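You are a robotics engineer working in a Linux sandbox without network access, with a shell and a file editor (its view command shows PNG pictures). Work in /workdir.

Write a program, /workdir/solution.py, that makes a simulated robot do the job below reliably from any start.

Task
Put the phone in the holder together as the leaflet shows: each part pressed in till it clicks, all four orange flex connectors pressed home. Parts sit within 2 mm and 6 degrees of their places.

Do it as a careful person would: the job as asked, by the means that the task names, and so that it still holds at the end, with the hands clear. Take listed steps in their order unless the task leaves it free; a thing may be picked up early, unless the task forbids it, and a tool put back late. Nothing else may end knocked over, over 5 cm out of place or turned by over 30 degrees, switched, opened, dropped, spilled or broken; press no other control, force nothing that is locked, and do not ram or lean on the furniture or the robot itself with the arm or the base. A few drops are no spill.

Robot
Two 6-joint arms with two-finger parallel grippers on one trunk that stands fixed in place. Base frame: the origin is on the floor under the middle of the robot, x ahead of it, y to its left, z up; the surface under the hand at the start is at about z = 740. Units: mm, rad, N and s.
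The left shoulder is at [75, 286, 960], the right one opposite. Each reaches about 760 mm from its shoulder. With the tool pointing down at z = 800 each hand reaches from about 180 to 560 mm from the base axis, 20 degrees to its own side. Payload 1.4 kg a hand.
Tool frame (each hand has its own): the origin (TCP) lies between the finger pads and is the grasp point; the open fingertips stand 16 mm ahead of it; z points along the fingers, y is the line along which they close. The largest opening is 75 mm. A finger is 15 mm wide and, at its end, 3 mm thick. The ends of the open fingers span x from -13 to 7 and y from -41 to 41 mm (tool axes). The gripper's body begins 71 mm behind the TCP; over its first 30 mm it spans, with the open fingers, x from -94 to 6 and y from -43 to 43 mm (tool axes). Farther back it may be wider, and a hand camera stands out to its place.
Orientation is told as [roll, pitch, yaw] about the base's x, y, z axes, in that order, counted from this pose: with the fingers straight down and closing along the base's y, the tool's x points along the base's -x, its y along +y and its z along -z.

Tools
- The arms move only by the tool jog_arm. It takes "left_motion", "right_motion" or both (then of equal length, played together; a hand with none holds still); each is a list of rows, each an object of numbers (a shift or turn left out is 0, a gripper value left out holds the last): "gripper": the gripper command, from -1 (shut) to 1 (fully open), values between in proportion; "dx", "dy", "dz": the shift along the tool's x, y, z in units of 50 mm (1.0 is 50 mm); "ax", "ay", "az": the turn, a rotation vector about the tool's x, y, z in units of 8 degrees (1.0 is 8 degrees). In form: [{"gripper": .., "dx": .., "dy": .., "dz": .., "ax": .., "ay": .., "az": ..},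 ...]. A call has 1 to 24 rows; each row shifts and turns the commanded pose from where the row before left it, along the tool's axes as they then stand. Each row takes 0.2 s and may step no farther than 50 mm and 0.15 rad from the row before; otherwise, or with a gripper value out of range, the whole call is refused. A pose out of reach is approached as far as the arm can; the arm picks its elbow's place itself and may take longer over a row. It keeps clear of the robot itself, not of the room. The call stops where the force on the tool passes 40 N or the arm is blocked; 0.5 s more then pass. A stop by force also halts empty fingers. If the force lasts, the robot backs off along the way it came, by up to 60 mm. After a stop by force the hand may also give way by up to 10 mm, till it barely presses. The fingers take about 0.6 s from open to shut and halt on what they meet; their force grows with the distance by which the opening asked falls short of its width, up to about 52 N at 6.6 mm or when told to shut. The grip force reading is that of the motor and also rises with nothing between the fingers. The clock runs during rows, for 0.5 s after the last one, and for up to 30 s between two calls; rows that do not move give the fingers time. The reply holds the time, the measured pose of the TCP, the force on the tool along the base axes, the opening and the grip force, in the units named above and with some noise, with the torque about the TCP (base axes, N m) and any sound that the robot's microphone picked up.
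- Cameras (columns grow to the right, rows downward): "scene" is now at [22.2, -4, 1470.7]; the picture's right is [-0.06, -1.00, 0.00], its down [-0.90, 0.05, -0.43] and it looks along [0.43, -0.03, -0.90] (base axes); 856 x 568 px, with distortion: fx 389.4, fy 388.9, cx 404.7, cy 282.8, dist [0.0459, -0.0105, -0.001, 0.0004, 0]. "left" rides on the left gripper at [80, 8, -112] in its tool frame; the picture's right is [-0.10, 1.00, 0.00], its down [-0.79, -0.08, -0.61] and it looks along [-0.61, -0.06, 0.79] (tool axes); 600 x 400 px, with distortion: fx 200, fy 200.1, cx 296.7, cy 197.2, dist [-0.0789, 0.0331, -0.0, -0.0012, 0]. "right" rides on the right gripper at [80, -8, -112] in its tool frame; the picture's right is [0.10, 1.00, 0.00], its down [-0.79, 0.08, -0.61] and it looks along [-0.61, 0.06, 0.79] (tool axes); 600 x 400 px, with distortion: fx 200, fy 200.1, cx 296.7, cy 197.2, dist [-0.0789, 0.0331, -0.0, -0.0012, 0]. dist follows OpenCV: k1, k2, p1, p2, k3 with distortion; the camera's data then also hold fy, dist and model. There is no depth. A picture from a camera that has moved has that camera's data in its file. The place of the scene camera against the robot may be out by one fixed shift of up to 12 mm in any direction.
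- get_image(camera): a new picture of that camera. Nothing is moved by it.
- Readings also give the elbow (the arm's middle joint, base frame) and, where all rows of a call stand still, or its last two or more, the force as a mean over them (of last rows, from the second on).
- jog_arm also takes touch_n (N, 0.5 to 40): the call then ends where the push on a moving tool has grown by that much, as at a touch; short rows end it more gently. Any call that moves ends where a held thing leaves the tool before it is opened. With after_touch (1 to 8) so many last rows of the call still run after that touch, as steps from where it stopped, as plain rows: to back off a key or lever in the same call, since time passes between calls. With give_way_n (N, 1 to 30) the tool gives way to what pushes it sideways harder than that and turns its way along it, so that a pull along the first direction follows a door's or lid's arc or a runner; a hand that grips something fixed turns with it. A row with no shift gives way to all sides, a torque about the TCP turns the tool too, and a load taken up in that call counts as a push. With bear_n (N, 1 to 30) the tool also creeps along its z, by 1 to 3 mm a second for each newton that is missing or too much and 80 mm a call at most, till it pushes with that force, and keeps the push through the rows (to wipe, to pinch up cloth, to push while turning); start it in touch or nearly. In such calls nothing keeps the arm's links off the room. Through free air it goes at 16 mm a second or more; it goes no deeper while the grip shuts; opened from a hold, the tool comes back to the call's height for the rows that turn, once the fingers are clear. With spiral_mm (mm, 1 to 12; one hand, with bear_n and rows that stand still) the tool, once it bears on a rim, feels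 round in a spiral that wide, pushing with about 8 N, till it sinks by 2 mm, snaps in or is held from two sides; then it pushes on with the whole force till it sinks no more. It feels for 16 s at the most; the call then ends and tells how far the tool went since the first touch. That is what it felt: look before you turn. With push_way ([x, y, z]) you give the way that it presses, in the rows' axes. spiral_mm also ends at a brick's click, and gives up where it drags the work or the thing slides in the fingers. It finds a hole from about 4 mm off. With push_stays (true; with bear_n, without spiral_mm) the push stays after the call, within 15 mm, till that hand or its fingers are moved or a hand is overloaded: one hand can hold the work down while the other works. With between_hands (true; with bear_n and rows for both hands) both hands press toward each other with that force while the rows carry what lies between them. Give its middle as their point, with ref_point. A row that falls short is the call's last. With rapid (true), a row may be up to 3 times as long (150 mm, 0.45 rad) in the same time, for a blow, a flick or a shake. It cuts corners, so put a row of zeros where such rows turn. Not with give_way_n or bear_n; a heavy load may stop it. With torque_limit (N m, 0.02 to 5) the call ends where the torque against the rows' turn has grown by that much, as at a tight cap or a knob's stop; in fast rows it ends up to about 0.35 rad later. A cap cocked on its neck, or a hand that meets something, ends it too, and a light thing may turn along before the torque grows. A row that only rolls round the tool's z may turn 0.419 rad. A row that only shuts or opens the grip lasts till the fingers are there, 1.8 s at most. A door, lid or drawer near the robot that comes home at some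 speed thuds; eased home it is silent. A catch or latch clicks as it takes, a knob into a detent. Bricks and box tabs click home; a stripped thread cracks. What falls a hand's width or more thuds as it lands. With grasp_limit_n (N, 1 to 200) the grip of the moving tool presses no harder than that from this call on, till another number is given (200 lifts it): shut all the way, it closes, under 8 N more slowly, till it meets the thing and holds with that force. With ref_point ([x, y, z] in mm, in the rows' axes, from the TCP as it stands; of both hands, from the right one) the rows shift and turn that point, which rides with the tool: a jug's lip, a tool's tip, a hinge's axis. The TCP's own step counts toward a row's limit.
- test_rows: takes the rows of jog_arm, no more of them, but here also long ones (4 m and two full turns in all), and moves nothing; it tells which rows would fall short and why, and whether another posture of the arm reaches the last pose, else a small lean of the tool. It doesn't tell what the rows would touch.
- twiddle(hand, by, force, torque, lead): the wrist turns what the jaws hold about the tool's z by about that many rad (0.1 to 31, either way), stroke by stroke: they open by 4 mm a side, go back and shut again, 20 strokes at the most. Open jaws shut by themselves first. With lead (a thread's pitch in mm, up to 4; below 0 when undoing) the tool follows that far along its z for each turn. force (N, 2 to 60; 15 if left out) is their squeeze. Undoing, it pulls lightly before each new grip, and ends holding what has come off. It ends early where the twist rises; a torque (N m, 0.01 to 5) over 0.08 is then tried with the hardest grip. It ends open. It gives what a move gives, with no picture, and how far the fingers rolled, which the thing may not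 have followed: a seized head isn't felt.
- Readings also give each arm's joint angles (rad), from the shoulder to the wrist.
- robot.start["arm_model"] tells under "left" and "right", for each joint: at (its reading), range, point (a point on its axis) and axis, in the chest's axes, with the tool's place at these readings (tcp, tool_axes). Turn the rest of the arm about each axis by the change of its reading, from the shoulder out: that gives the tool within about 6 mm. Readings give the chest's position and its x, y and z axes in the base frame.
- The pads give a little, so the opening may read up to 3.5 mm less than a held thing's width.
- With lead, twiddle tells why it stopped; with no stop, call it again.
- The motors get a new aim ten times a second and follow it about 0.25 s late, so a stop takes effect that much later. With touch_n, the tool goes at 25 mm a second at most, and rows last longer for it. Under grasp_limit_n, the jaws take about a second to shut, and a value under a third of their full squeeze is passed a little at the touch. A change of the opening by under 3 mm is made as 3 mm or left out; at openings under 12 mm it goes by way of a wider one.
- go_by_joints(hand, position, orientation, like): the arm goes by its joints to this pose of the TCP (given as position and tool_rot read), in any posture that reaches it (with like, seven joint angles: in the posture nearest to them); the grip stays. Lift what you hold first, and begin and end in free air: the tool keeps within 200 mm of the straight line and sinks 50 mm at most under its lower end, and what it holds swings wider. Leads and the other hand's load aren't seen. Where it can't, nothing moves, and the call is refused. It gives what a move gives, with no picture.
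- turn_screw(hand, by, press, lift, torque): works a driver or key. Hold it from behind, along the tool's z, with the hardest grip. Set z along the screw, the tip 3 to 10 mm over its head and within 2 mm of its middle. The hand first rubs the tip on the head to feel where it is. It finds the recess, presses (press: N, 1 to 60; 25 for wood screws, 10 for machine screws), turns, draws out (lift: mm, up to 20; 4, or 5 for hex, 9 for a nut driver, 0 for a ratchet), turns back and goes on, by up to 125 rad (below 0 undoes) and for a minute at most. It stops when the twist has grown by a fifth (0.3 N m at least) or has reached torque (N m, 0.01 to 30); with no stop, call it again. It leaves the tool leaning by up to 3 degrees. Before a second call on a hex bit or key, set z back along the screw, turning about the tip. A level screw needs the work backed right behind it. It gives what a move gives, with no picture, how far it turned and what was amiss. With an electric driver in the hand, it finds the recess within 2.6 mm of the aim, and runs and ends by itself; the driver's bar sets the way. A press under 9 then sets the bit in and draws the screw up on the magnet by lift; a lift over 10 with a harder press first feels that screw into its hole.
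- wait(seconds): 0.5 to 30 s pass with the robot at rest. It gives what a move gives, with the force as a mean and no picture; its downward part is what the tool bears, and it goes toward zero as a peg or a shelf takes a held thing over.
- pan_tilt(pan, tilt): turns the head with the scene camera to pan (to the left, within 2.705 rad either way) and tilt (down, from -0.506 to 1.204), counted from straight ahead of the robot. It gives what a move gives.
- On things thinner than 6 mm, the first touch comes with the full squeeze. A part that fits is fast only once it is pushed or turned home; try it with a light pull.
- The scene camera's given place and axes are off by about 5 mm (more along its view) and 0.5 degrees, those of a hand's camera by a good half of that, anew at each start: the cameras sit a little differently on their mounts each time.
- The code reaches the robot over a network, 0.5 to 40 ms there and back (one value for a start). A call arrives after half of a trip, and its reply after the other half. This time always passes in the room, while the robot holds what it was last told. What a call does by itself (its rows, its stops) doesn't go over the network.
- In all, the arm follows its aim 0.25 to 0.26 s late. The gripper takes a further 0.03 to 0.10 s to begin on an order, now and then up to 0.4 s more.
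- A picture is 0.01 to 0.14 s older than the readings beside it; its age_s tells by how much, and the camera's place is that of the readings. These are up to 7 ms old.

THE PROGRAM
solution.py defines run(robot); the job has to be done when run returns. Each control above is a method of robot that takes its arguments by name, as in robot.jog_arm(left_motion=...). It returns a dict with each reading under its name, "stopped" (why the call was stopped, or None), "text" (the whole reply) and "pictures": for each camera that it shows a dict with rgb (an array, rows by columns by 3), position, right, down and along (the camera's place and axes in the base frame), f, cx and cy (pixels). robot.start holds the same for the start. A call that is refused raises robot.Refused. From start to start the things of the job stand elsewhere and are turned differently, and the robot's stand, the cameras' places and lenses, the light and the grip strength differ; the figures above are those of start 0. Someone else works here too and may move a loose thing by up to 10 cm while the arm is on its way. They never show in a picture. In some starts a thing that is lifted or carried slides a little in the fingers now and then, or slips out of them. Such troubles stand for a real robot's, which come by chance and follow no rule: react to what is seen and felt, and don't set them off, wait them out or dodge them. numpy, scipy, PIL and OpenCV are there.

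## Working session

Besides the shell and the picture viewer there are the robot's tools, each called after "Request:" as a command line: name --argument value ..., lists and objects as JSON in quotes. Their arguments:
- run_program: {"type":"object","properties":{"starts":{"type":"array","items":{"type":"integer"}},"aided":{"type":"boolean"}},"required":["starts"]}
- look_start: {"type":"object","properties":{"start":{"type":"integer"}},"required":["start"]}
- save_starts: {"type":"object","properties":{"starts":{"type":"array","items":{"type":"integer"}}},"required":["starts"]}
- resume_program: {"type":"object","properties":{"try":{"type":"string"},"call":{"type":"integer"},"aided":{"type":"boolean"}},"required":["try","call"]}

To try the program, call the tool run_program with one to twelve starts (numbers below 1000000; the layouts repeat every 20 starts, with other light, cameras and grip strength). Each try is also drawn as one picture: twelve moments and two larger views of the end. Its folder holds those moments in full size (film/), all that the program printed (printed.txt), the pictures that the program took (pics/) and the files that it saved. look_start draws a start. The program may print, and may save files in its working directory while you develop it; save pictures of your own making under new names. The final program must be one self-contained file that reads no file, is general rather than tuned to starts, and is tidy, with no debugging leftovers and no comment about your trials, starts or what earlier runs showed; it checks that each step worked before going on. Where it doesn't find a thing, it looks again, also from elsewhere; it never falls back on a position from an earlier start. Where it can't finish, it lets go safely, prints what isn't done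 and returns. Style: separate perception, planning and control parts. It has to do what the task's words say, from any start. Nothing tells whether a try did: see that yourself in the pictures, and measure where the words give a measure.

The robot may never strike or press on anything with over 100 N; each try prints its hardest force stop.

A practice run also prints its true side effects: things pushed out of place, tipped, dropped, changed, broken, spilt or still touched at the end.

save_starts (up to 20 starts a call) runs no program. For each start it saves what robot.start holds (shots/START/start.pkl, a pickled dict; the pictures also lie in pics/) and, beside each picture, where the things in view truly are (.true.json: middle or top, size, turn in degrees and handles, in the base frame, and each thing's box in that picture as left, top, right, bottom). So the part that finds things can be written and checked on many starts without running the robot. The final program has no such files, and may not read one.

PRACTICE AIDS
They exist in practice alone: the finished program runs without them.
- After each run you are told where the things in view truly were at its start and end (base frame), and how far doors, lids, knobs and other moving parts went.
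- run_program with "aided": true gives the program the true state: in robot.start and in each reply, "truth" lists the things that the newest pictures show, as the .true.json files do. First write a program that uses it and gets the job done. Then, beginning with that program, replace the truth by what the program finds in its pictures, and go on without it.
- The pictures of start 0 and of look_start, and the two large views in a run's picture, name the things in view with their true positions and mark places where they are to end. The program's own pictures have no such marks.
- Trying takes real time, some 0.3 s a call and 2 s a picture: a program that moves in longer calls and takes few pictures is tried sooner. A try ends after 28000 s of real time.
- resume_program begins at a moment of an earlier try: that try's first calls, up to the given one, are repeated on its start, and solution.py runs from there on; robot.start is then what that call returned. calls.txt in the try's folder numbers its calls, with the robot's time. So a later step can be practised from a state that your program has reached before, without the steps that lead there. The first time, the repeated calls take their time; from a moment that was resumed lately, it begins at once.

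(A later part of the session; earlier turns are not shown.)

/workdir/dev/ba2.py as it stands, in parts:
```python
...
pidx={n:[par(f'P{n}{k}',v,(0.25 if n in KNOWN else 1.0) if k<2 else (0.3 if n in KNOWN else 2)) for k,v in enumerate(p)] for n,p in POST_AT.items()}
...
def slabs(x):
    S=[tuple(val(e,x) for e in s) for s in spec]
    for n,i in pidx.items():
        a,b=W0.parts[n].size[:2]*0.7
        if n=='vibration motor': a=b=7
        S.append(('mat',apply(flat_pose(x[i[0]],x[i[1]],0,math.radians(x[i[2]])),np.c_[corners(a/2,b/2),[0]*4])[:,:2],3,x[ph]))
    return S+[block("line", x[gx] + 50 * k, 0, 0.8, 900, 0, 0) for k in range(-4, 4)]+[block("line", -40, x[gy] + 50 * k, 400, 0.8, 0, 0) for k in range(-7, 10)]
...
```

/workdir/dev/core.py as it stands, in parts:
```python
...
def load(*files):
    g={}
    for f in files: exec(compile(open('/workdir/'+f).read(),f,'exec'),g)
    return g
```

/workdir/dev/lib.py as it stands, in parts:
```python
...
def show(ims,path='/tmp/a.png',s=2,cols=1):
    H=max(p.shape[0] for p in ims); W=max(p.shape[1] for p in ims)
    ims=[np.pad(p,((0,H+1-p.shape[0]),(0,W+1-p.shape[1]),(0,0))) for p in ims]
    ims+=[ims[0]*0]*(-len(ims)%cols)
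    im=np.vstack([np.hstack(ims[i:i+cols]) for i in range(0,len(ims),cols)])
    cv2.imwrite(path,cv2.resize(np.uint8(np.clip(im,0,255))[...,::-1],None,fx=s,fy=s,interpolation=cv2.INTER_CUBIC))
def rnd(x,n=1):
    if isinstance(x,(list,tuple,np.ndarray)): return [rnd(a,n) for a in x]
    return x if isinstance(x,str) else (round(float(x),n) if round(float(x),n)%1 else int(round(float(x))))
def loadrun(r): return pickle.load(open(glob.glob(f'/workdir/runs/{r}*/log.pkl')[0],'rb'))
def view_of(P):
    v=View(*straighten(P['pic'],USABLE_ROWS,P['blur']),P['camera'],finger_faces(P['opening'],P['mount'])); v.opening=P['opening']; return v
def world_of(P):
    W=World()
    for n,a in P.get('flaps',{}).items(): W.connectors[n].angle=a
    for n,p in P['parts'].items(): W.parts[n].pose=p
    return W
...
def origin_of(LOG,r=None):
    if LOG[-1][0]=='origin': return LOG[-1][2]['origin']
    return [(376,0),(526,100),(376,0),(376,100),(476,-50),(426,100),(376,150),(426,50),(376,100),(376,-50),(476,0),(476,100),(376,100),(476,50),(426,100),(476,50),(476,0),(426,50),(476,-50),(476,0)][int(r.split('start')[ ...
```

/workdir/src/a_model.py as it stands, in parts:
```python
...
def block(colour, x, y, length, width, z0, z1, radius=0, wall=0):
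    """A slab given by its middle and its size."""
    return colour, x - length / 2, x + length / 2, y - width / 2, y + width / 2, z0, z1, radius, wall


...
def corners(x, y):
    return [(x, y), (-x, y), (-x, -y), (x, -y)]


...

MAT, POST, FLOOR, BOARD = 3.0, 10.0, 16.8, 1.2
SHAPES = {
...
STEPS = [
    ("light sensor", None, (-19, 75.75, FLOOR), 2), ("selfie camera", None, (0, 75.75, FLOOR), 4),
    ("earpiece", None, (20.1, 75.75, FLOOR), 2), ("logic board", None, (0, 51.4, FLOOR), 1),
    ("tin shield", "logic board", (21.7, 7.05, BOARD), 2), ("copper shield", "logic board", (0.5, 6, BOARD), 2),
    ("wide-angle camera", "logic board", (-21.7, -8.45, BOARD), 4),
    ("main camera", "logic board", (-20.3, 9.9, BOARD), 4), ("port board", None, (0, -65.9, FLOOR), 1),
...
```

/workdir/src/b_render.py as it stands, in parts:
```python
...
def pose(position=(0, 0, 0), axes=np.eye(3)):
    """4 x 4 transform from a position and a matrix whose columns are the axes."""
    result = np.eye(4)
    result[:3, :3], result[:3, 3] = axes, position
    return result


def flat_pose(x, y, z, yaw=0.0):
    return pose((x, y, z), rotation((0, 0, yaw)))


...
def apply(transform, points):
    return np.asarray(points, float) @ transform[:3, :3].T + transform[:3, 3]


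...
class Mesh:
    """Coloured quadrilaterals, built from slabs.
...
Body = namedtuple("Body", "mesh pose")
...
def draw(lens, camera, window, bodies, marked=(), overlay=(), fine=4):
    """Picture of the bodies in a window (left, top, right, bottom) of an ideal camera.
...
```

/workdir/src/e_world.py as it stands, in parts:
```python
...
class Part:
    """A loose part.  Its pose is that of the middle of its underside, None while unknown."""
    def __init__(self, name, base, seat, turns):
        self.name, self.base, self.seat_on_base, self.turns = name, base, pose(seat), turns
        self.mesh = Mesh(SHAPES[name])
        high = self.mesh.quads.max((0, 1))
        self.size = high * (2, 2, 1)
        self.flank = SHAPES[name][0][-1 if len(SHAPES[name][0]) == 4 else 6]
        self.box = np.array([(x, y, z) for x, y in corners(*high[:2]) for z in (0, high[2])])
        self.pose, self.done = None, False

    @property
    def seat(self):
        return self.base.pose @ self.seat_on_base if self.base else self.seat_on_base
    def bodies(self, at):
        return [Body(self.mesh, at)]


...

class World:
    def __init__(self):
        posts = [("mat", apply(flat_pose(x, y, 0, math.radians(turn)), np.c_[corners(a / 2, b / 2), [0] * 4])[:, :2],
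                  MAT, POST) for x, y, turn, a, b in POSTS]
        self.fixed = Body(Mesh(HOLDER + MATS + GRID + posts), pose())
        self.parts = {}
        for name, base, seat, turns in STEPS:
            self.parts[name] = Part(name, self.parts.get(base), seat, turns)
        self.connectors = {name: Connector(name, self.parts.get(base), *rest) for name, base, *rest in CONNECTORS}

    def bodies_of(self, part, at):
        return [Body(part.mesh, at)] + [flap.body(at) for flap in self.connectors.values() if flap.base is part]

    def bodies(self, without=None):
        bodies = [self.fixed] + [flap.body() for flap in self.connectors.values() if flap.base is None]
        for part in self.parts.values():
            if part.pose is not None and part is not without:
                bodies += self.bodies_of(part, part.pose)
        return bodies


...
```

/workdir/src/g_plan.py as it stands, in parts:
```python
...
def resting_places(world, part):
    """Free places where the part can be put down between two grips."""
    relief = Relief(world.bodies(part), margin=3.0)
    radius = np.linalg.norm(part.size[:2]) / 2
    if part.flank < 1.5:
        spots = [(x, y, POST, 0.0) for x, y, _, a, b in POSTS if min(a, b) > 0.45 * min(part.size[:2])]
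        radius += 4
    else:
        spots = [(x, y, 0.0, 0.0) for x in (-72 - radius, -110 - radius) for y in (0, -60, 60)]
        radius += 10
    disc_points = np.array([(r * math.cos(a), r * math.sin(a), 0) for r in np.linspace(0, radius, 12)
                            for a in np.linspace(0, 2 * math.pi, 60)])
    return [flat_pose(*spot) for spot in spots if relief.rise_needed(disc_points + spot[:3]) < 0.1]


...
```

```bash
cd /workdir && cat dev/xbase.py dev/e12.py dev/lib.py; cat dev/ba2.py | head -80
```

```text
import pickle
LOG=[]; PICS=[]
LAYOUTS=[(376,0),(526,100),(376,0),(376,100),(476,-50),(426,100),(376,150),(426,50),(376,100),(376,-50),(476,0),(476,100),(376,100),(476,50),(426,100),(476,50),(476,0),(426,50),(476,-50),(476,0)]
def f1(a,n=1):
    if isinstance(a,(np.ndarray,float,np.floating)): return str(np.round(np.asarray(a,float),n).tolist()).replace(', ',' ').replace('.0 ',' ').replace('-0 ','0 ')
    return str(a)
class Spy:
    """dev wrapper: records calls"""
    def __init__(s,r): s.r=r; s.start=r.start; s.Refused=r.Refused; s.truth={t['name']:t for t in r.start.get('truth',[])}; s.clock=0
    def __getattr__(s,n):
        def call(**kw):
            out=getattr(s.r,n)(**kw)
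            for t in out.get('truth') or []: s.truth[t['name']]=t
            s.clock=out.get('clock',s.clock)
            LOG.append((n,kw,{k:v for k,v in out.items() if k!='pictures'}))
            if n=='get_image': s.pic=out['pictures'][kw['camera']]
            else:
                extra=[l for l in out['text'].split('\n') if not l.startswith(('clock','left_','right_','chest','head','truth','left joints','right joints','heard','stops so far'))]
                if extra: print('   >>',' | '.join(extra)[:300])
            return out
        return call
def truth_pose(robot,name,origin):
    t=robot.truth[name]; return flat_pose(t['centre'][0]-origin[0],t['centre'][1]-origin[1],t['foot_top_z'][0]-740+('cover' in name),math.radians(t['yaw']+90))
_look=look
def look(arm,world,view=None):
    v=_look(arm,world,view)
    PICS.append(dict(call=len(LOG),side=arm.side,pic=arm.robot.pic,camera=v.camera,mount=arm.mount,opening=v.opening,blur=arm.blur,joints=arm.joints,surprise=v.surprise,parts={n:p.pose for n,p in world.parts.items()},flaps={n:c.angle for n,c in world.connectors.items()},truth=dict(arm.robot.truth)))
    return v
def note(self,tag,*a):
    s=''
    if a and isinstance(a[-1],str) and a[-1] in self.robot.truth:
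        t=self.robot.truth[a[-1]]; s=f"| T {t['centre'][0]-self.origin[0]:.0f} {t['centre'][1]-self.origin[1]:.0f} z{t.get('foot_top_z')} y{t.get('yaw',-90)+90} t{t.get('tilt')} {t.get('now','')}"
    print(f'{self.robot.clock:.0f} c{len(LOG)} p{len(PICS)}',tag,*map(f1,a),s)
Job.note=note
def aided_start0(job):
    robot=job.robot
    for a in job.arms: job.park(a)
    robot.get_image(camera='scene'); c=robot.truth['phone frame']['centre']; O=job.origin=(c[0],c[1])
    for a in job.arms: a.calibration=Calibration(a.kinematics,pose((*O,TABLE)))
    for n,p in job.world.parts.items():
        if n in robot.truth: p.pose=truth_pose(robot,n,O)
def flaptruth(job,tag):
    job.robot.get_image(camera='scene')
    T=LOG[-1][2]['truth']
    print('   flaps',tag,len(T),[(t['name'][:5],t.get('now')) for t in T if 'connector' in t['name']])
def aided_start(job):
    robot=job.robot
    for a in job.arms: job.park(a)
    robot.get_image(camera='scene')
    O=job.origin=max(LAYOUTS,key=lambda o:sum(np.hypot(t['centre'][0]-o[0]-p[0],t['centre'][1]-o[1]-p[1])<4 for t in robot.truth.values() for p in POSTS))
    for a in job.arms: a.calibration=Calibration(a.kinematics,pose((*O,TABLE)))
    for n,p in job.world.parts.items():
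        if n in robot.truth: p.pose=truth_pose(robot,n,O)
def search(self,part):
    self.park(self.active); self.robot.get_image(camera='scene'); part.pose=truth_pose(self.robot,part.name,self.origin)
def inspect(self,part,view):
    T=truth_pose(self.robot,part.name,self.origin)
    if np.linalg.norm(T[:3,3]-part.pose[:3,3])>3: part.pose=T; print('MOVED')
    fit_part(self.world,part,[view])
Job.search=search; Job.inspect=inspect
OFFSET={}
_seat_targets=seat_targets
def seat_targets(part,at):
    if part.name in OFFSET:
        x,y,a=OFFSET[part.name]
        return [(raised(part.seat,CATCH)@flat_pose(x,y,0,math.radians(a)),0.0)]
    return _seat_targets(part,at)
def transfer(self, part):
    for _ in range(3):
        (arm, grasp, target, _), relief = plan_transfer(self.world, self.arms, part, self.active)
        hover = raised(part.pose @ inverse(grasp.hold), HOVER)
        self.go(arm, hover, opening=max(grasp.opening, 26))
        before = part.pose
        view = self.look(arm)
        self.inspect(part, view)
        if np.linalg.norm(twist_between(before, part.pose) * (1, 1, 1, 20, 20, 20)) < 5:
            break
    start = part.pose
    goal = start @ inverse(grasp.hold)
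    error = arm.approach(raised(goal,1.5), tolerance=1.3, tries=3, opening=grasp.opening)
    arm.push_on(max(0.5,1.5+error[2]+0.4))
    hold = inverse(arm.tool) @ start
    e2=tip_of(arm.tool)-tip_of(goal)
    hold[1, 3] = 0
    hold[:3, :3] = grasp.hold[:3, :3]
    arm.grip(0, grasp_limit_n=GRIP_FORCE)
    e3=tip_of(arm.tool)-tip_of(goal)
    o1=arm.opening
    arm.play([{}])
    self.note("grip", part.name[:8], arm.side[0], error, e2, e3, o1, arm.opening, grasp.width, 'lean',float(np.arccos(-goal[2,2])))
    arm.leave()
    if abs(arm.opening - grasp.width) > 2.5:
        arm.grip(grasp.opening)
        raise Trouble("missed")
    part.pose = None
    release, drop = release_pose(target, hold, grasp.width, relief)
    self.go(arm, raised(release, 6), stride=30)
    view = snapshot(arm)
    part.pose = arm.tool @ hold
    look(arm, self.world, view)
    n=len(LOG)
    error = arm.approach(release, tolerance=0.6)
    part.pose = arm.tool @ hold
    self.note("release", error, drop, len(LOG)-n)
    arm.grip(release_opening(grasp.width))
    arm.leave()
    arm.approach(raised(release, HOVER))
    if grasp.width < 26:
        arm.grip(30)
    before = part.pose = flat_pose(*part.pose[:2, 3], target[2, 3], yaw_of(part.pose))
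    fit_part(self.world, part, [self.look(arm)])
    self.note("put", twist_between(target, before)[[0,1,5]] * (1, 1, 57), twist_between(part.seat, part.pose)[[0,1,5]] * (1, 1, 57), part.name)
Job.transfer=transfer
def plug_in(self, flap):
    hinge = flap.hinge
    relief = Relief([self.world.fixed])
    arm, tool = plan_press(self.arms, apply(hinge, (0, PLUG_AT, 0)), relief, self.active, (0.0,))
    along = hinge[:3, 1]
    behind = shifted(tool, -along * (PLUG_AT + 12) + 5 * UP)
    self.use(arm)
    arm.grip(0)
    self.go(arm, raised(behind, HOVER))
    self.look(arm)
    arm.approach(behind, tolerance=1.2, tries=2)
    arm.move(shifted(tool, along * 4.5 + 5*UP), stride=6)
    self.note("swept", flap.name[:5], arm.side, tip_of(arm.tool) - tip_of(tool), 'lean',float(np.arccos(-tool[2,2])))
    flaptruth(self,'swept')
    e=arm.approach(raised(tool,2.5),tolerance=1.0,tries=3)
    self.note('over',e,arm.force)
    flaptruth(self,'over')
    arm.sounds.clear()
    for k in range(8):
        arm.push_on(2.5)
        self.note('  push',tip_of(arm.tool) - tip_of(tool),arm.force[2],arm.sounds)
        if k in (0,1,2,3,5): flaptruth(self,k)
        if arm.force[2]>28: break
    arm.leave()
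    arm.approach(raised(tool, HOVER))
    arm.grip(40)
    flap.angle, flap.done = 0.0, True
    self.look(arm)
    flaptruth(self,'after')
Job.plug_in=plug_in
def run(robot):
    robot=Spy(robot)
    try:
        job=Job(robot); aided_start(job)
        for a in job.arms[::-1]: job.calibrate(a)
        P=job.world.parts; C=list(job.world.connectors.values())
        if job.origin==(376,0):
            for n in ('logic board','port board'): job.fit_in(P[n])
            robot.pan_tilt(pan=0,tilt=0.54)
            for c in C[:3]: job.plug_in(c)
            job.fit_in(P['pouch battery']); job.plug_in(C[3])
            for n in ('speaker cover','camera cover'): job.fit_in(P[n])
        else:
            for a,side in zip(job.arms,(1,-1)):
                for x in (-85,25):
                    _,t=viewpoint([a],np.array([x,225.*side,0]))
                    job.go(a,t,opening=75); job.look(a); PICS[-1]['tag']='survey'
                for n,p in P.items():
                    if p.pose is None or p.pose[1,3]*side<0: continue
                    try:
                        if robot.truth[n]['tilt']>5: p.pose=raised(p.pose,4)
                        (arm,g,_,_),_=plan_transfer(job.world,[a],p,a)
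                        job.go(a,raised(p.pose@inverse(g.hold),HOVER),opening=max(g.opening,26)); job.look(a); PICS[-1]['tag']=n
                    except Trouble as t: print(n,t)
    finally:
        LOG.append(('origin',{},{'origin':job.origin})); pickle.dump((LOG,PICS),open('log.pkl','wb'))
import sys,pickle,time,glob,json,os
sys.path.insert(0,'/workdir/dev')
SRC=['a_head','a_model','a_place','b_render','c_align','d_arm']
for _f in SRC+sorted(os.path.basename(p)[:-3] for p in glob.glob('/workdir/src/[e-z]_*.py')):
    exec(compile(open(f'/workdir/src/{_f}.py').read(),f'/workdir/src/{_f}.py','exec'))
np.set_printoptions(linewidth=200,suppress=True)
def show(ims,path='/tmp/a.png',s=2,cols=1):
    H=max(p.shape[0] for p in ims); W=max(p.shape[1] for p in ims)
    ims=[np.pad(p,((0,H+1-p.shape[0]),(0,W+1-p.shape[1]),(0,0))) for p in ims]
    ims+=[ims[0]*0]*(-len(ims)%cols)
    im=np.vstack([np.hstack(ims[i:i+cols]) for i in range(0,len(ims),cols)])
    cv2.imwrite(path,cv2.resize(np.uint8(np.clip(im,0,255))[...,::-1],None,fx=s,fy=s,interpolation=cv2.INTER_CUBIC))
def rnd(x,n=1):
    if isinstance(x,(list,tuple,np.ndarray)): return [rnd(a,n) for a in x]
    return x if isinstance(x,str) else (round(float(x),n) if round(float(x),n)%1 else int(round(float(x))))
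def loadrun(r): return pickle.load(open(glob.glob(f'/workdir/runs/{r}*/log.pkl')[0],'rb'))
def view_of(P):
    v=View(*straighten(P['pic'],USABLE_ROWS,P['blur']),P['camera'],finger_faces(P['opening'],P['mount'])); v.opening=P['opening']; return v
def world_of(P):
    W=World()
    for n,a in P.get('flaps',{}).items(): W.connectors[n].angle=a
    for n,p in P['parts'].items(): W.parts[n].pose=p
    return W
def ortho(views,P,half,px,power=8):
    xs=np.arange(half[0],-half[0],-px); ys=np.arange(half[1],-half[1],-px); X,Y=np.meshgrid(xs,ys,indexing='ij')
    pts=apply(P,np.dstack([X,Y,0*X])); acc=0;Wt=1e-30
    for v in views:
        d=v.camera[:3,3]-P[:3,3]; dist=np.linalg.norm(d)
        if (inverse(v.camera)@P)[2,3]<20: continue
        uv=np.float32(v.pixels(pts)); ok=cv2.remap(v.clear_of_fingers(1),uv[...,0],uv[...,1],cv2.INTER_LINEAR)>0.99
        w=ok*(100/dist*(d[2]/dist)**1.5)**power; acc=acc+w[...,None]*cv2.remap(v.image,uv[...,0],uv[...,1],cv2.INTER_CUBIC); Wt=Wt+w
    return acc/Wt[...,None]
def tick(im,half,px,step=5,gamma=1):
    im=np.uint8(255*(np.clip(im,0,255)/255)**gamma).copy(); h,w=im.shape[:2]
    for k in range(-int(half[0]),int(half[0])+1):
        v=int(round((half[0]-k)/px)); cv2.line(im,(0,v),(10 if k%step==0 else 4,v),(255,0,0) if k==0 else (255,255,0) if k%10==0 else (0,0,0))
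    for k in range(-int(half[1]),int(half[1])+1):
        u=int(round((half[1]-k)/px)); cv2.line(im,(u,0),(u,10 if k%step==0 else 4),(255,0,0) if k==0 else (255,255,0) if k%10==0 else (0,0,0))
    return im
def tpose(t,O):
    return flat_pose(t['centre'][0]-O[0],t['centre'][1]-O[1],t['foot_top_z'][0]-740+('cover' in t['name']),math.radians(t['yaw']+90))
def origin_of(LOG,r=None):
    if LOG[-1][0]=='origin': return LOG[-1][2]['origin']
    return [(376,0),(526,100),(376,0),(376,100),(476,-50),(426,100),(376,150),(426,50),(376,100),(376,-50),(476,0),(476,100),(376,100),(476,50),(426,100),(476,50),(476,0),(426,50),(476,-50),(476,0)][int(r.split('start')[1])%20]
from lib import *
import scipy.sparse as sp, copy
# joint refinement of the fixed model and the cameras
POST_AT={'light sensor':(-115,275,5),'earpiece':(-114.8,215.3,-6.5),'selfie camera':(-115,155,8),'copper shield':(-61.9,157.9,7),'tin shield':(-62,225,-7.5),'main camera':(-62,290,9.7),
 'wide-angle camera':(-12,225,-5),'logic board':(45,170,-4),'camera cover':(52,280,3),'port board':(-112,-163,5),'brass shield':(-112,-228.5,-7.5),'vibration motor':(-112,-287,0),
 'loudspeaker':(-55,-166,-6.5),'earphone jack':(-55,-238.4,8.1),'pouch battery':(42,-183,3),'speaker cover':(42,-287,-4)}
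KNOWN={'light sensor','selfie camera','wide-angle camera','logic board','camera cover','port board','vibration motor','pouch battery','speaker cover'}
W0=World()
names=[];x0=[];sig=[]
def par(n,v,s):
    if n not in names: names.append(n); x0.append(v); sig.append(s)
    return names.index(n)
spec=[]
for k,sl in enumerate(HOLDER+[('mat',-145,105,125,325,0,3),('mat',-145,105,-325,-125,0,3)]):
    ref=lambda ax,v,s=0.7:(par(f'{ax}{abs(v)}'+(sl[0][:2] if ax!='z' else ''),abs(v),s),np.sign(v))
    if len(sl)==4: spec.append((sl[0],[[ref('x',a),ref('y',b)] for a,b in sl[1]],ref('z',sl[2]),ref('z',sl[3])))
    else:
        e=[ref('x',sl[1]),ref('x',sl[2]),ref('y',sl[3]),ref('y',sl[4]),ref('z',sl[5],0.5) if sl[5] not in (0,3) else float(sl[5]),ref('z',sl[6],0.5) if sl[6]!=3 else 3.0]
        e+=[float(v) for v in sl[7:8]]+[ref('w',v,0.2) for v in sl[8:9]]
        spec.append((sl[0],*e))
pidx={n:[par(f'P{n}{k}',v,(0.25 if n in KNOWN else 1.0) if k<2 else (0.3 if n in KNOWN else 2)) for k,v in enumerate(p)] for n,p in POST_AT.items()}
gx,gy,ph=par('gx',-10.2,1),par('gy',-10.4,1),par('post',10,0.2)
x0=np.array(x0,float); sig=np.array(sig)
def val(e,x):
    if isinstance(e,tuple): return x[e[0]]*e[1]
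    if isinstance(e,list): return [val(a,x) for a in e]
    return e
def slabs(x):
    S=[tuple(val(e,x) for e in s) for s in spec]
    for n,i in pidx.items():
        a,b=W0.parts[n].size[:2]*0.7
        if n=='vibration motor': a=b=7
        S.append(('mat',apply(flat_pose(x[i[0]],x[i[1]],0,math.radians(x[i[2]])),np.c_[corners(a/2,b/2),[0]*4])[:,:2],3,x[ph]))
    return S+[block("line", x[gx] + 50 * k, 0, 0.8, 900, 0, 0) for k in range(-4, 4)]+[block("line", -40, x[gy] + 50 * k, 400, 0.8, 0, 0) for k in range(-7, 10)]
if __name__=='__main__':
  half=int(sys.argv[1]) if len(sys.argv)>1 else 0
  views=[]
  for r,step in (('015_start44',2),('015_start67',2),('015_start88',2),('015_start131',2),('015_start195',2),('015_start219',2),('013_start5',5),('014_start3',3),('015_start0',3)):
    LOG,PICS=loadrun(r); O=origin_of(LOG,r)
    for i,P in enumerate(PICS):
        if P.get('tag')=='survey' or i in (0,5) or (i>9 and i%step==0 and (r[:3]!='013' or i<46)):
            v=view_of(P); W=world_of(P); v.tag=(r,i)
                if n in P['truth'] and (p.pose is None or abs(p.pose[1,3])>110): p.pose=tpose(P['truth'][n],O)
            B=W.bodies()[1:]
            cov=draw(v.lens,v.camera,v.whole,[],B)[...,3]
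            v.usable=v.clear_of_fingers(3)*v.over(-190,120,-385,385)*cv2.erode(np.uint8(cov<1),np.ones((7,7),np.uint8))
            v.s=v.seen(v.whole); v.image=None; v.valid=None; views.append(v)
  del LOG,PICS
  print(len(views),'views',len(x0),'params',flush=True)
  x=x0.copy()
  if os.path.exists('ba2.pkl'):
    o=pickle.load(open('ba2.pkl','rb')); x=np.array([o['x'].get(n,v) for n,v in zip(names,x0)])
    for v in views: v.camera=o['cams'].get(v.tag,v.camera)
  grid=np.dstack(np.meshgrid(np.arange(600),np.arange(224)))
  def camjac(v,d):
    gu=cv2.Scharr(d,-1,1,0,scale=1/32); gv=cv2.Scharr(d,-1,0,1,scale=1/32)
    arms=(v.on_plane(grid,pose((0,0,POST)))-v.camera[:3,3]).reshape(-1,3); A=v.camera[:3,:3]; loc=arms@A; J=0
    for k,g in ((0,gu),(1,gv)):
        sh=(A[:,k]-np.outer(loc[:,k]/loc[:,2],A[:,2]))*v.lens.f/loc[:,2:]
        J=J+np.float32(np.c_[sh,np.cross(arms,sh)])[:,None,:]*g.reshape(-1,3,1)
    return J.reshape(-1,6)
  for it in range(3):
    t0=time.time()
    M=Mesh(slabs(x)); B=[Body(M,pose())]; alt=[]
    for j in range(len(x)):
        h=1.5 if names[j][0]=='P' and names[j][-1]=='2' else 0.3
        ms=[Mesh(slabs(x+s*h*np.eye(len(x))[j])) for s in (1,-1)]
        S1,S2=slabs(x+h*np.eye(len(x))[j]),slabs(x)
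        ch=[a for a,b in zip(S1,S2) if str(a)!=str(b)]
        alt.append((h,[[Body(m,pose())] for m in ms],Mesh(ch).quads.reshape(-1,3)))
    H=np.diag(sig**-2.); g=(x0-x)/sig**2; keep=[]; cost=0
    for v in views:
        for _ in range(3):
            d=v.drawn(v.whole,B)[0]; r,c,w=compare(v.s,d,v.usable,4); root=np.sqrt(w*0.1)
            Jc=camjac(v,d)*np.repeat((root*c).ravel(),3)[:,None]; rr=(r*root[...,None]).ravel()
            Hc=Jc.T@Jc+np.diag((LEVER/3.)**2)
            if _<2: v.camera=nudged(v.camera,np.linalg.solve(Hc,Jc.T@rr))
        cost+=(rr**2).sum(); cols=[];rows=[];vals=[]
        for j,(h,bs,pts) in enumerate(alt):
```

```bash
cd /workdir/dev && python - <<'E'
import ba2
from lib import *
o=pickle.load(open('ba2.pkl','rb')); x=np.array([o['x'].get(n,v) for n,v in zip(ba2.names,ba2.x0)])
for s in ba2.slabs(x)[:38]: print(rnd(s,2))
for n,i in ba2.pidx.items(): print(n,rnd(x[i],1))
E
cat /workdir/dev/s1.py /workdir/dev/h1.py
```

```text
['plate', -55.51, 55.51, -101.61, 101.61, 3, 13.6]
['yellow', 37.35, 44.73, 51.41, 64.6, 13.6, 18.22]
['yellow', -44.73, -37.35, 51.41, 64.6, 13.6, 18.22]
['yellow', 37.35, 44.73, -64.6, -51.41, 13.6, 18.22]
['yellow', -44.73, -37.35, -64.6, -51.41, 13.6, 18.22]
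['yellow', -13.75, 13.75, 82.3, 89.63, 13.6, 18.22]
['yellow', -13.75, 13.75, -89.63, -82.3, 13.6, 18.22]
['navy', -36.75, 36.75, -81.83, 81.83, 13.6, 19.67, 9.45, 1.32]
['dark', -34.98, 34.98, -80.48, 80.48, 16.92, 16.92, 9.05]
['floor', -30.07, 30.07, -51.16, 71.16, 16.92, 16.92]
['pale', -12.15, 11.87, 46.43, 66.18, 16.92, 16.92]
['grey', -27.32, -15.49, 55.44, 67.24, 16.92, 16.92]
['dark', 17.38, 27.14, -43.19, 24.92, 16.92, 16.92]
['dark', -27.22, -19.59, -43.19, 24.92, 16.92, 16.92]
['lilac', 15.44, 25.08, -14.16, -8.19, 16.92, 16.92]
['lilac', 15.44, 25.08, -40.28, -34.4, 16.92, 16.92]
['lilac', -27.35, -17.59, -14.16, -8.19, 16.92, 16.92]
['orange', [[12.28, 30.11], [-3.34, 30.11], [-3.34, -20.14], [4.67, -20.14], [12.28, -8]], 16.92, 16.92]
['orange', [[4.67, -14.75], [-3.34, -14.75], [-4.85, -22.07], [-4.85, -47.38], [4.67, -47.38]], 16.92, 16.92]
['orange', -13.07, -7.4, 12.18, 30.11, 16.92, 16.92]
['white', 0.88, 11.23, 3.72, 14.01, 16.92, 16.92]
['steel', 29.96, 30.74, -47.07, 69.93, 16.92, 18.7]
['steel', -30.66, -30.11, -47.07, 69.93, 16.92, 18.7]
['steel', -29.36, 29.36, 70.77, 71.07, 16.92, 18.71]
['steel', -29.36, 29.36, 29.8, 32.28, 16.92, 19.26]
['steel', -29.36, 29.36, -50.47, -47.82, 16.92, 18.7]
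['steel', 33.03, 33.59, -50.7, 61.28, 16.92, 17.32]
['steel', 12.54, 27.41, 71.41, 80.1, 16.92, 18.22, 0, 0.44]
['steel', -4.17, 4.17, 71.41, 80.1, 16.92, 18.22, 0, 0.44]
['steel', -24.55, -13.55, 71.41, 80.1, 16.92, 18.22, 0, 0.44]
['steel', 21.42, 33.25, -64.56, -51.98, 16.92, 18.16, 6.13, 0.51]
['steel', 17.16, 25.77, -79.18, -65.14, 16.92, 18.16, 0, 0.51]
['steel', -33.09, -15.99, -77.09, -51.62, 16.92, 18.16, 0, 0.44]
['black', 13.41, 14.55, -80.56, -52.47, 16.92, 17.3]
['black', -14.55, -13.41, -80.56, -52.47, 16.92, 17.3]
['mat', -144.74, 104.36, 125.39, 324.4, 0, 3]
['mat', -144.74, 104.36, -324.4, -125.39, 0, 3]
['mat', [[-111.87, 277.23], [-118.15, 276.69], [-117.79, 272.5], [-111.51, 273.04]], 3, 9.75]
light sensor [-114.8, 274.9, 4.9]
earpiece [-115, 215, -6]
selfie camera [-115, 155, 8.1]
copper shield [-62.1, 159.9, 6]
tin shield [-62, 225.1, -7.3]
main camera [-62, 290, 9.5]
wide-angle camera [-11.9, 225, -5]
logic board [43.4, 169.9, -4.1]
camera cover [52, 280.1, 3]
port board [-112.2, -163.1, 5.1]
brass shield [-112, -230, -7]
vibration motor [-111.8, -287, 0]
loudspeaker [-55.1, -167, -6]
earphone jack [-55.1, -239.9, 7.7]
pouch battery [40.3, -182.3, 2.9]
speaker cover [41, -286.9, -3.9]
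from lib import *
LOG,PICS=loadrun(sys.argv[1]); ims=[]
idx=eval('np.r_['+sys.argv[2]+']'); h=int(sys.argv[3]) if len(sys.argv)>3 else 28; cols=int(sys.argv[4]) if len(sys.argv)>4 else 6
both=len(sys.argv)<=5
for i in idx:
    P=PICS[i]; v=view_of(P); W=world_of(P); c=int(v.lens.project(apply(inverse(P['mount']),(0,0,16)))[0]); win=(c-h,min(160,224-h)-h,c+h,min(160,224-h)+h)
    a=np.clip(v.seen(win),0,255); a=255*(a/255)**0.7
    ims.append(np.vstack([a,v.drawn(win,W.bodies())[0]]) if both else a)
show(ims,s=1500/cols/(2*h),cols=cols)
from lib import *
# hover-fit accuracy for feature choices
cases=[]
for r in ('015_start44','015_start67','015_start88','015_start131','015_start195','015_start219'):
    LOG,PICS=loadrun(r); O=origin_of(LOG)
    for P in PICS:
        n=P.get('tag')
        if n in P['truth'] and P['truth'][n]['tilt']<3: cases.append((r,n,P,O))
LOG,PICS=loadrun('014_start3')
for i,n in ((10,'light sensor'),(14,'selfie camera'),(18,'earpiece'),(26,'tin shield'),(27,'tin shield')): cases.append(('014',n,PICS[i],(376,100)))
_cmp=compare
def test(name,feat):
    global compare
    s0,d0=View.seen,View.drawn
    View.seen=lambda s,w,soften=0.0: feat(s0(s,w,soften))
    def dr(s,*a,**k):
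        d,m=d0(s,*a,**k); return feat(d),m
    View.drawn=dr
    rng=np.random.default_rng(0); E=[]; t=time.time()
    for r,n,P,O in cases:
        v=view_of(P); W=world_of(P); p=W.parts[n]; T=tpose(P['truth'][n],O)
        p.pose=nudged(T,rng.normal(size=6)*(1,1,0,0,0,0.05)); fit_part(W,p,[v])
        e=twist_between(T,p.pose)[[0,1,5]]*(1,1,57.3*(p.turns<5)); E.append(e)
    E=np.array(E); d=np.hypot(E[:,0],E[:,1])
    print(name,'rms',rnd(np.sqrt((E**2).mean(0)),2),'med',rnd(np.median(d),2),'t',rnd((time.time()-t)/len(cases),2),[(cases[i][0][9:],cases[i][1][:7],rnd(E[i])) for i in np.argsort(-d-0.2*abs(E[:,2]))[:6]])
    View.seen,View.drawn=s0,d0
def logf(a,c=20,g=1):
    M=np.float32(120*(g*(np.eye(3)-1/3)+a/3))
    return lambda im: cv2.transform(cv2.log(np.maximum(im,0)+np.float32(c)),M)
if __name__=='__main__':
    print(len(cases))
    test('raw',lambda x:x)
    for a in (1,0.5,0.25): test(f'log{a}',logf(a))
    test('log.35 c40',logf(.35,40))
```

```bash
cd /workdir && cp -r src src_old1 && cat > src/a_place.py <<'E'

# The holder with the phone's frame in it, and the two mats.
HOLDER = [
    block("plate", 0, 0, 111, 203.2, MAT, 13.6),
    *(block("yellow", x, y, 7.4, 13.2, 13.6, 18.2) for x, y in corners(41.05, 58)),
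    *(block("yellow", 0, y, 27.5, 7.3, 13.6, 18.2) for y in (86, -86)),
    block("navy", 0, 0, 73.5, 163.7, 13.6, 19.7, 9.45, 1.3),
    block("dark", 0, 0, 71.2, 161.4, FLOOR, FLOOR, 8.5),
    *((colour, *extent, FLOOR, FLOOR) for colour, *extent in (
        ("floor", -30.1, 30.1, -50.8, 71), ("pale", -12.1, 11.9, 46.4, 66.2), ("grey", -27.3, -15.5, 55.4, 67.2),
        ("dark", 17.4, 27.1, -43.2, 24.9), ("dark", -27.2, -19.6, -43.2, 24.9),
        ("lilac", 15.4, 25.1, -14.2, -8.2), ("lilac", 15.4, 25.1, -40.3, -34.4), ("lilac", -27.3, -17.6, -14.2, -8.2),
        ("orange", [(12.3, 30.1), (-3.3, 30.1), (-3.3, -20.1), (4.7, -20.1), (12.3, -8)]),
        ("orange", [(4.7, -14.8), (-3.3, -14.8), (-4.8, -22.1), (-4.8, -47.4), (4.7, -47.4)]),
        ("orange", -13.1, -7.4, 12.2, 30.1), ("white", 0.9, 11.2, 3.7, 14))),
    *(block("steel", x, 11.4, 0.7, 117, FLOOR, 18.7) for x in (30.35, -30.35)),
    block("steel", 0, 70.9, 59.5, 0.4, FLOOR, 18.7), block("steel", 0, 31.05, 59.5, 2.5, FLOOR, 19.3),
    block("steel", 0, -49.15, 59.5, 2.6, FLOOR, 18.7), block("steel", 33.3, 5.3, 0.6, 112, FLOOR, 17.3),
    *(block("steel", *extent, FLOOR, 18.2, radius, 0.47) for *extent, radius in (
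        (20, 75.75, 14.9, 8.7, 0), (0, 75.75, 8.4, 8.7, 0), (-19.05, 75.75, 11, 8.7, 0),
        (27.35, -58.3, 12, 12.4, 6), (21.5, -72.2, 8.6, 14, 0), (-24.55, -64.4, 17.1, 25.4, 0))),
    *(block("black", x, -66.5, 1.1, 28.1, FLOOR, 17.3) for x in (14, -14))]
MATS = [block("mat", -20.2, y, 249.1, 199, 0, MAT) for y in (224.9, -224.9)]
GRID = ([block("line", 50 * k - 10.3, 0, 0.8, 900, 0, 0) for k in range(-4, 4)]
        + [block("line", -40, 50 * k - 10.3, 400, 0.8, 0, 0) for k in range(-8, 10)])
WORKPLACE = (-190, 115, -385, 385)

# The mats have a post for each part, 0.7 times its size: x, y and turn in degrees.
POSTS = {
    "light sensor": (-115, 275, 5), "selfie camera": (-115, 155, 8), "earpiece": (-115, 215, -6),
    "logic board": (45, 170, -4), "tin shield": (-62, 225, -7), "copper shield": (-62, 160, 6),
    "wide-angle camera": (-12, 225, -5), "main camera": (-62, 290, 9.5), "camera cover": (52, 280, 3),
    "port board": (-112, -163, 5), "brass shield": (-112, -230, -7), "vibration motor": (-112, -287, 0),
    "earphone jack": (-55, -240, 8), "loudspeaker": (-55, -167, -6), "pouch battery": (42, -183, 3),
    "speaker cover": (42, -287, -4)}

TABLE = 740.0                                   # the table's height in the robot's base frame
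LEVER = np.array([1, 1, 1, 150, 150, 150])      # weighs a twist's turn against its shift
E
sed -i 's/MAT, POST, FLOOR, BOARD = 3.0, 10.0, 16.8, 1.2/MAT, POST, FLOOR, BOARD = 3.0, 9.9, 16.9, 1.2/' src/a_model.py
python - <<'E'
import re
p='/workdir/src/e_world.py'; s=open(p).read()
old=s[s.index("class World:"):s.index("        self.connectors = {name")]
new='''class World:
    """The fixed things, the parts and the connectors."""

    def __init__(self):
        self.parts = {}
        for name, base, seat, turns in STEPS:
            self.parts[name] = Part(name, self.parts.get(base), seat, turns)
        posts = [("mat", part.post_outline, MAT, POST) for part in self.parts.values()]
        self.fixed = Body(Mesh(HOLDER + MATS + GRID + posts), pose())
'''
s=s.replace(old,new)
s=s.replace('''        self.pose, self.done = None, False

    @property
    def seat''','''        x, y, turn = POSTS[name]
        self.post = flat_pose(x, y, POST, math.radians(turn))
        self.post_outline = apply(self.post, 0.7 * self.box[::2])[:, :2]
        self.pose, self.done = None, False

    @property
    def seat''')
open(p,'w').write(s)
p='/workdir/src/g_plan.py'; s=open(p).read()
s=s.replace('''        spots = [(x, y, POST, 0.0) for x, y, _, a, b in POSTS if min(a, b) > 0.45 * min(part.size[:2])]''','''        spots = [(*other.post[:3, 3], 0.0) for other in world.parts.values()
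                 if min(other.size[:2]) > 0.65 * min(part.size[:2])]''')
open(p,'w').write(s)
E
sed -i 's/for p in POSTS))/for p in POSTS.values()))/' dev/e12.py
cd dev && python - <<'E'
from lib import *
LOG,PICS=loadrun('015_start44'); O=origin_of(LOG)
print([ (i,P.get('tag')) for i,P in enumerate(PICS)])
ims=[]
for P in PICS:
    if P.get('tag')=='survey':
        v=view_of(P); W=world_of(P)
        d=draw(v.lens,v.camera,v.whole,W.bodies(),(),v.fingers)[...,:3]
        ims+= [v.image,d]
show(ims,s=1.3,cols=2)
E
ls ../runs/015_start44/pics | head; cat ../mk.sh
```

```text
[(0, None), (1, None), (2, None), (3, None), (4, None), (5, None), (6, None), (7, None), (8, None), (9, None), (10, 'survey'), (11, 'survey'), (12, 'light sensor'), (13, 'earpiece'), (14, 'logic board'), (15, 'tin shield'), (16, 'copper shield'), (17, 'wide-angle camera'), (18, 'main camera'), (19, 'camera cover'), (20, 'survey'), (21, 'survey'), (22, 'port board'), (23, 'brass shield'), (24, 'vibration motor'), (25, 'earphone jack'), (26, 'loudspeaker'), (27, 'pouch battery'), (28, 'speaker cover')]
000_left.json
000_left.png
000_right.json
000_right.png
000_scene.json
000_scene.png
003_scene.json
003_scene.png
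005_right.json
005_right.png
#!/bin/bash
cd /workdir; for f in src/a_head.py src/a_model.py src/a_place.py src/[b-z]_*.py "$@"; do cat $f; echo; echo; done > solution.py; python -m py_compile solution.py
```

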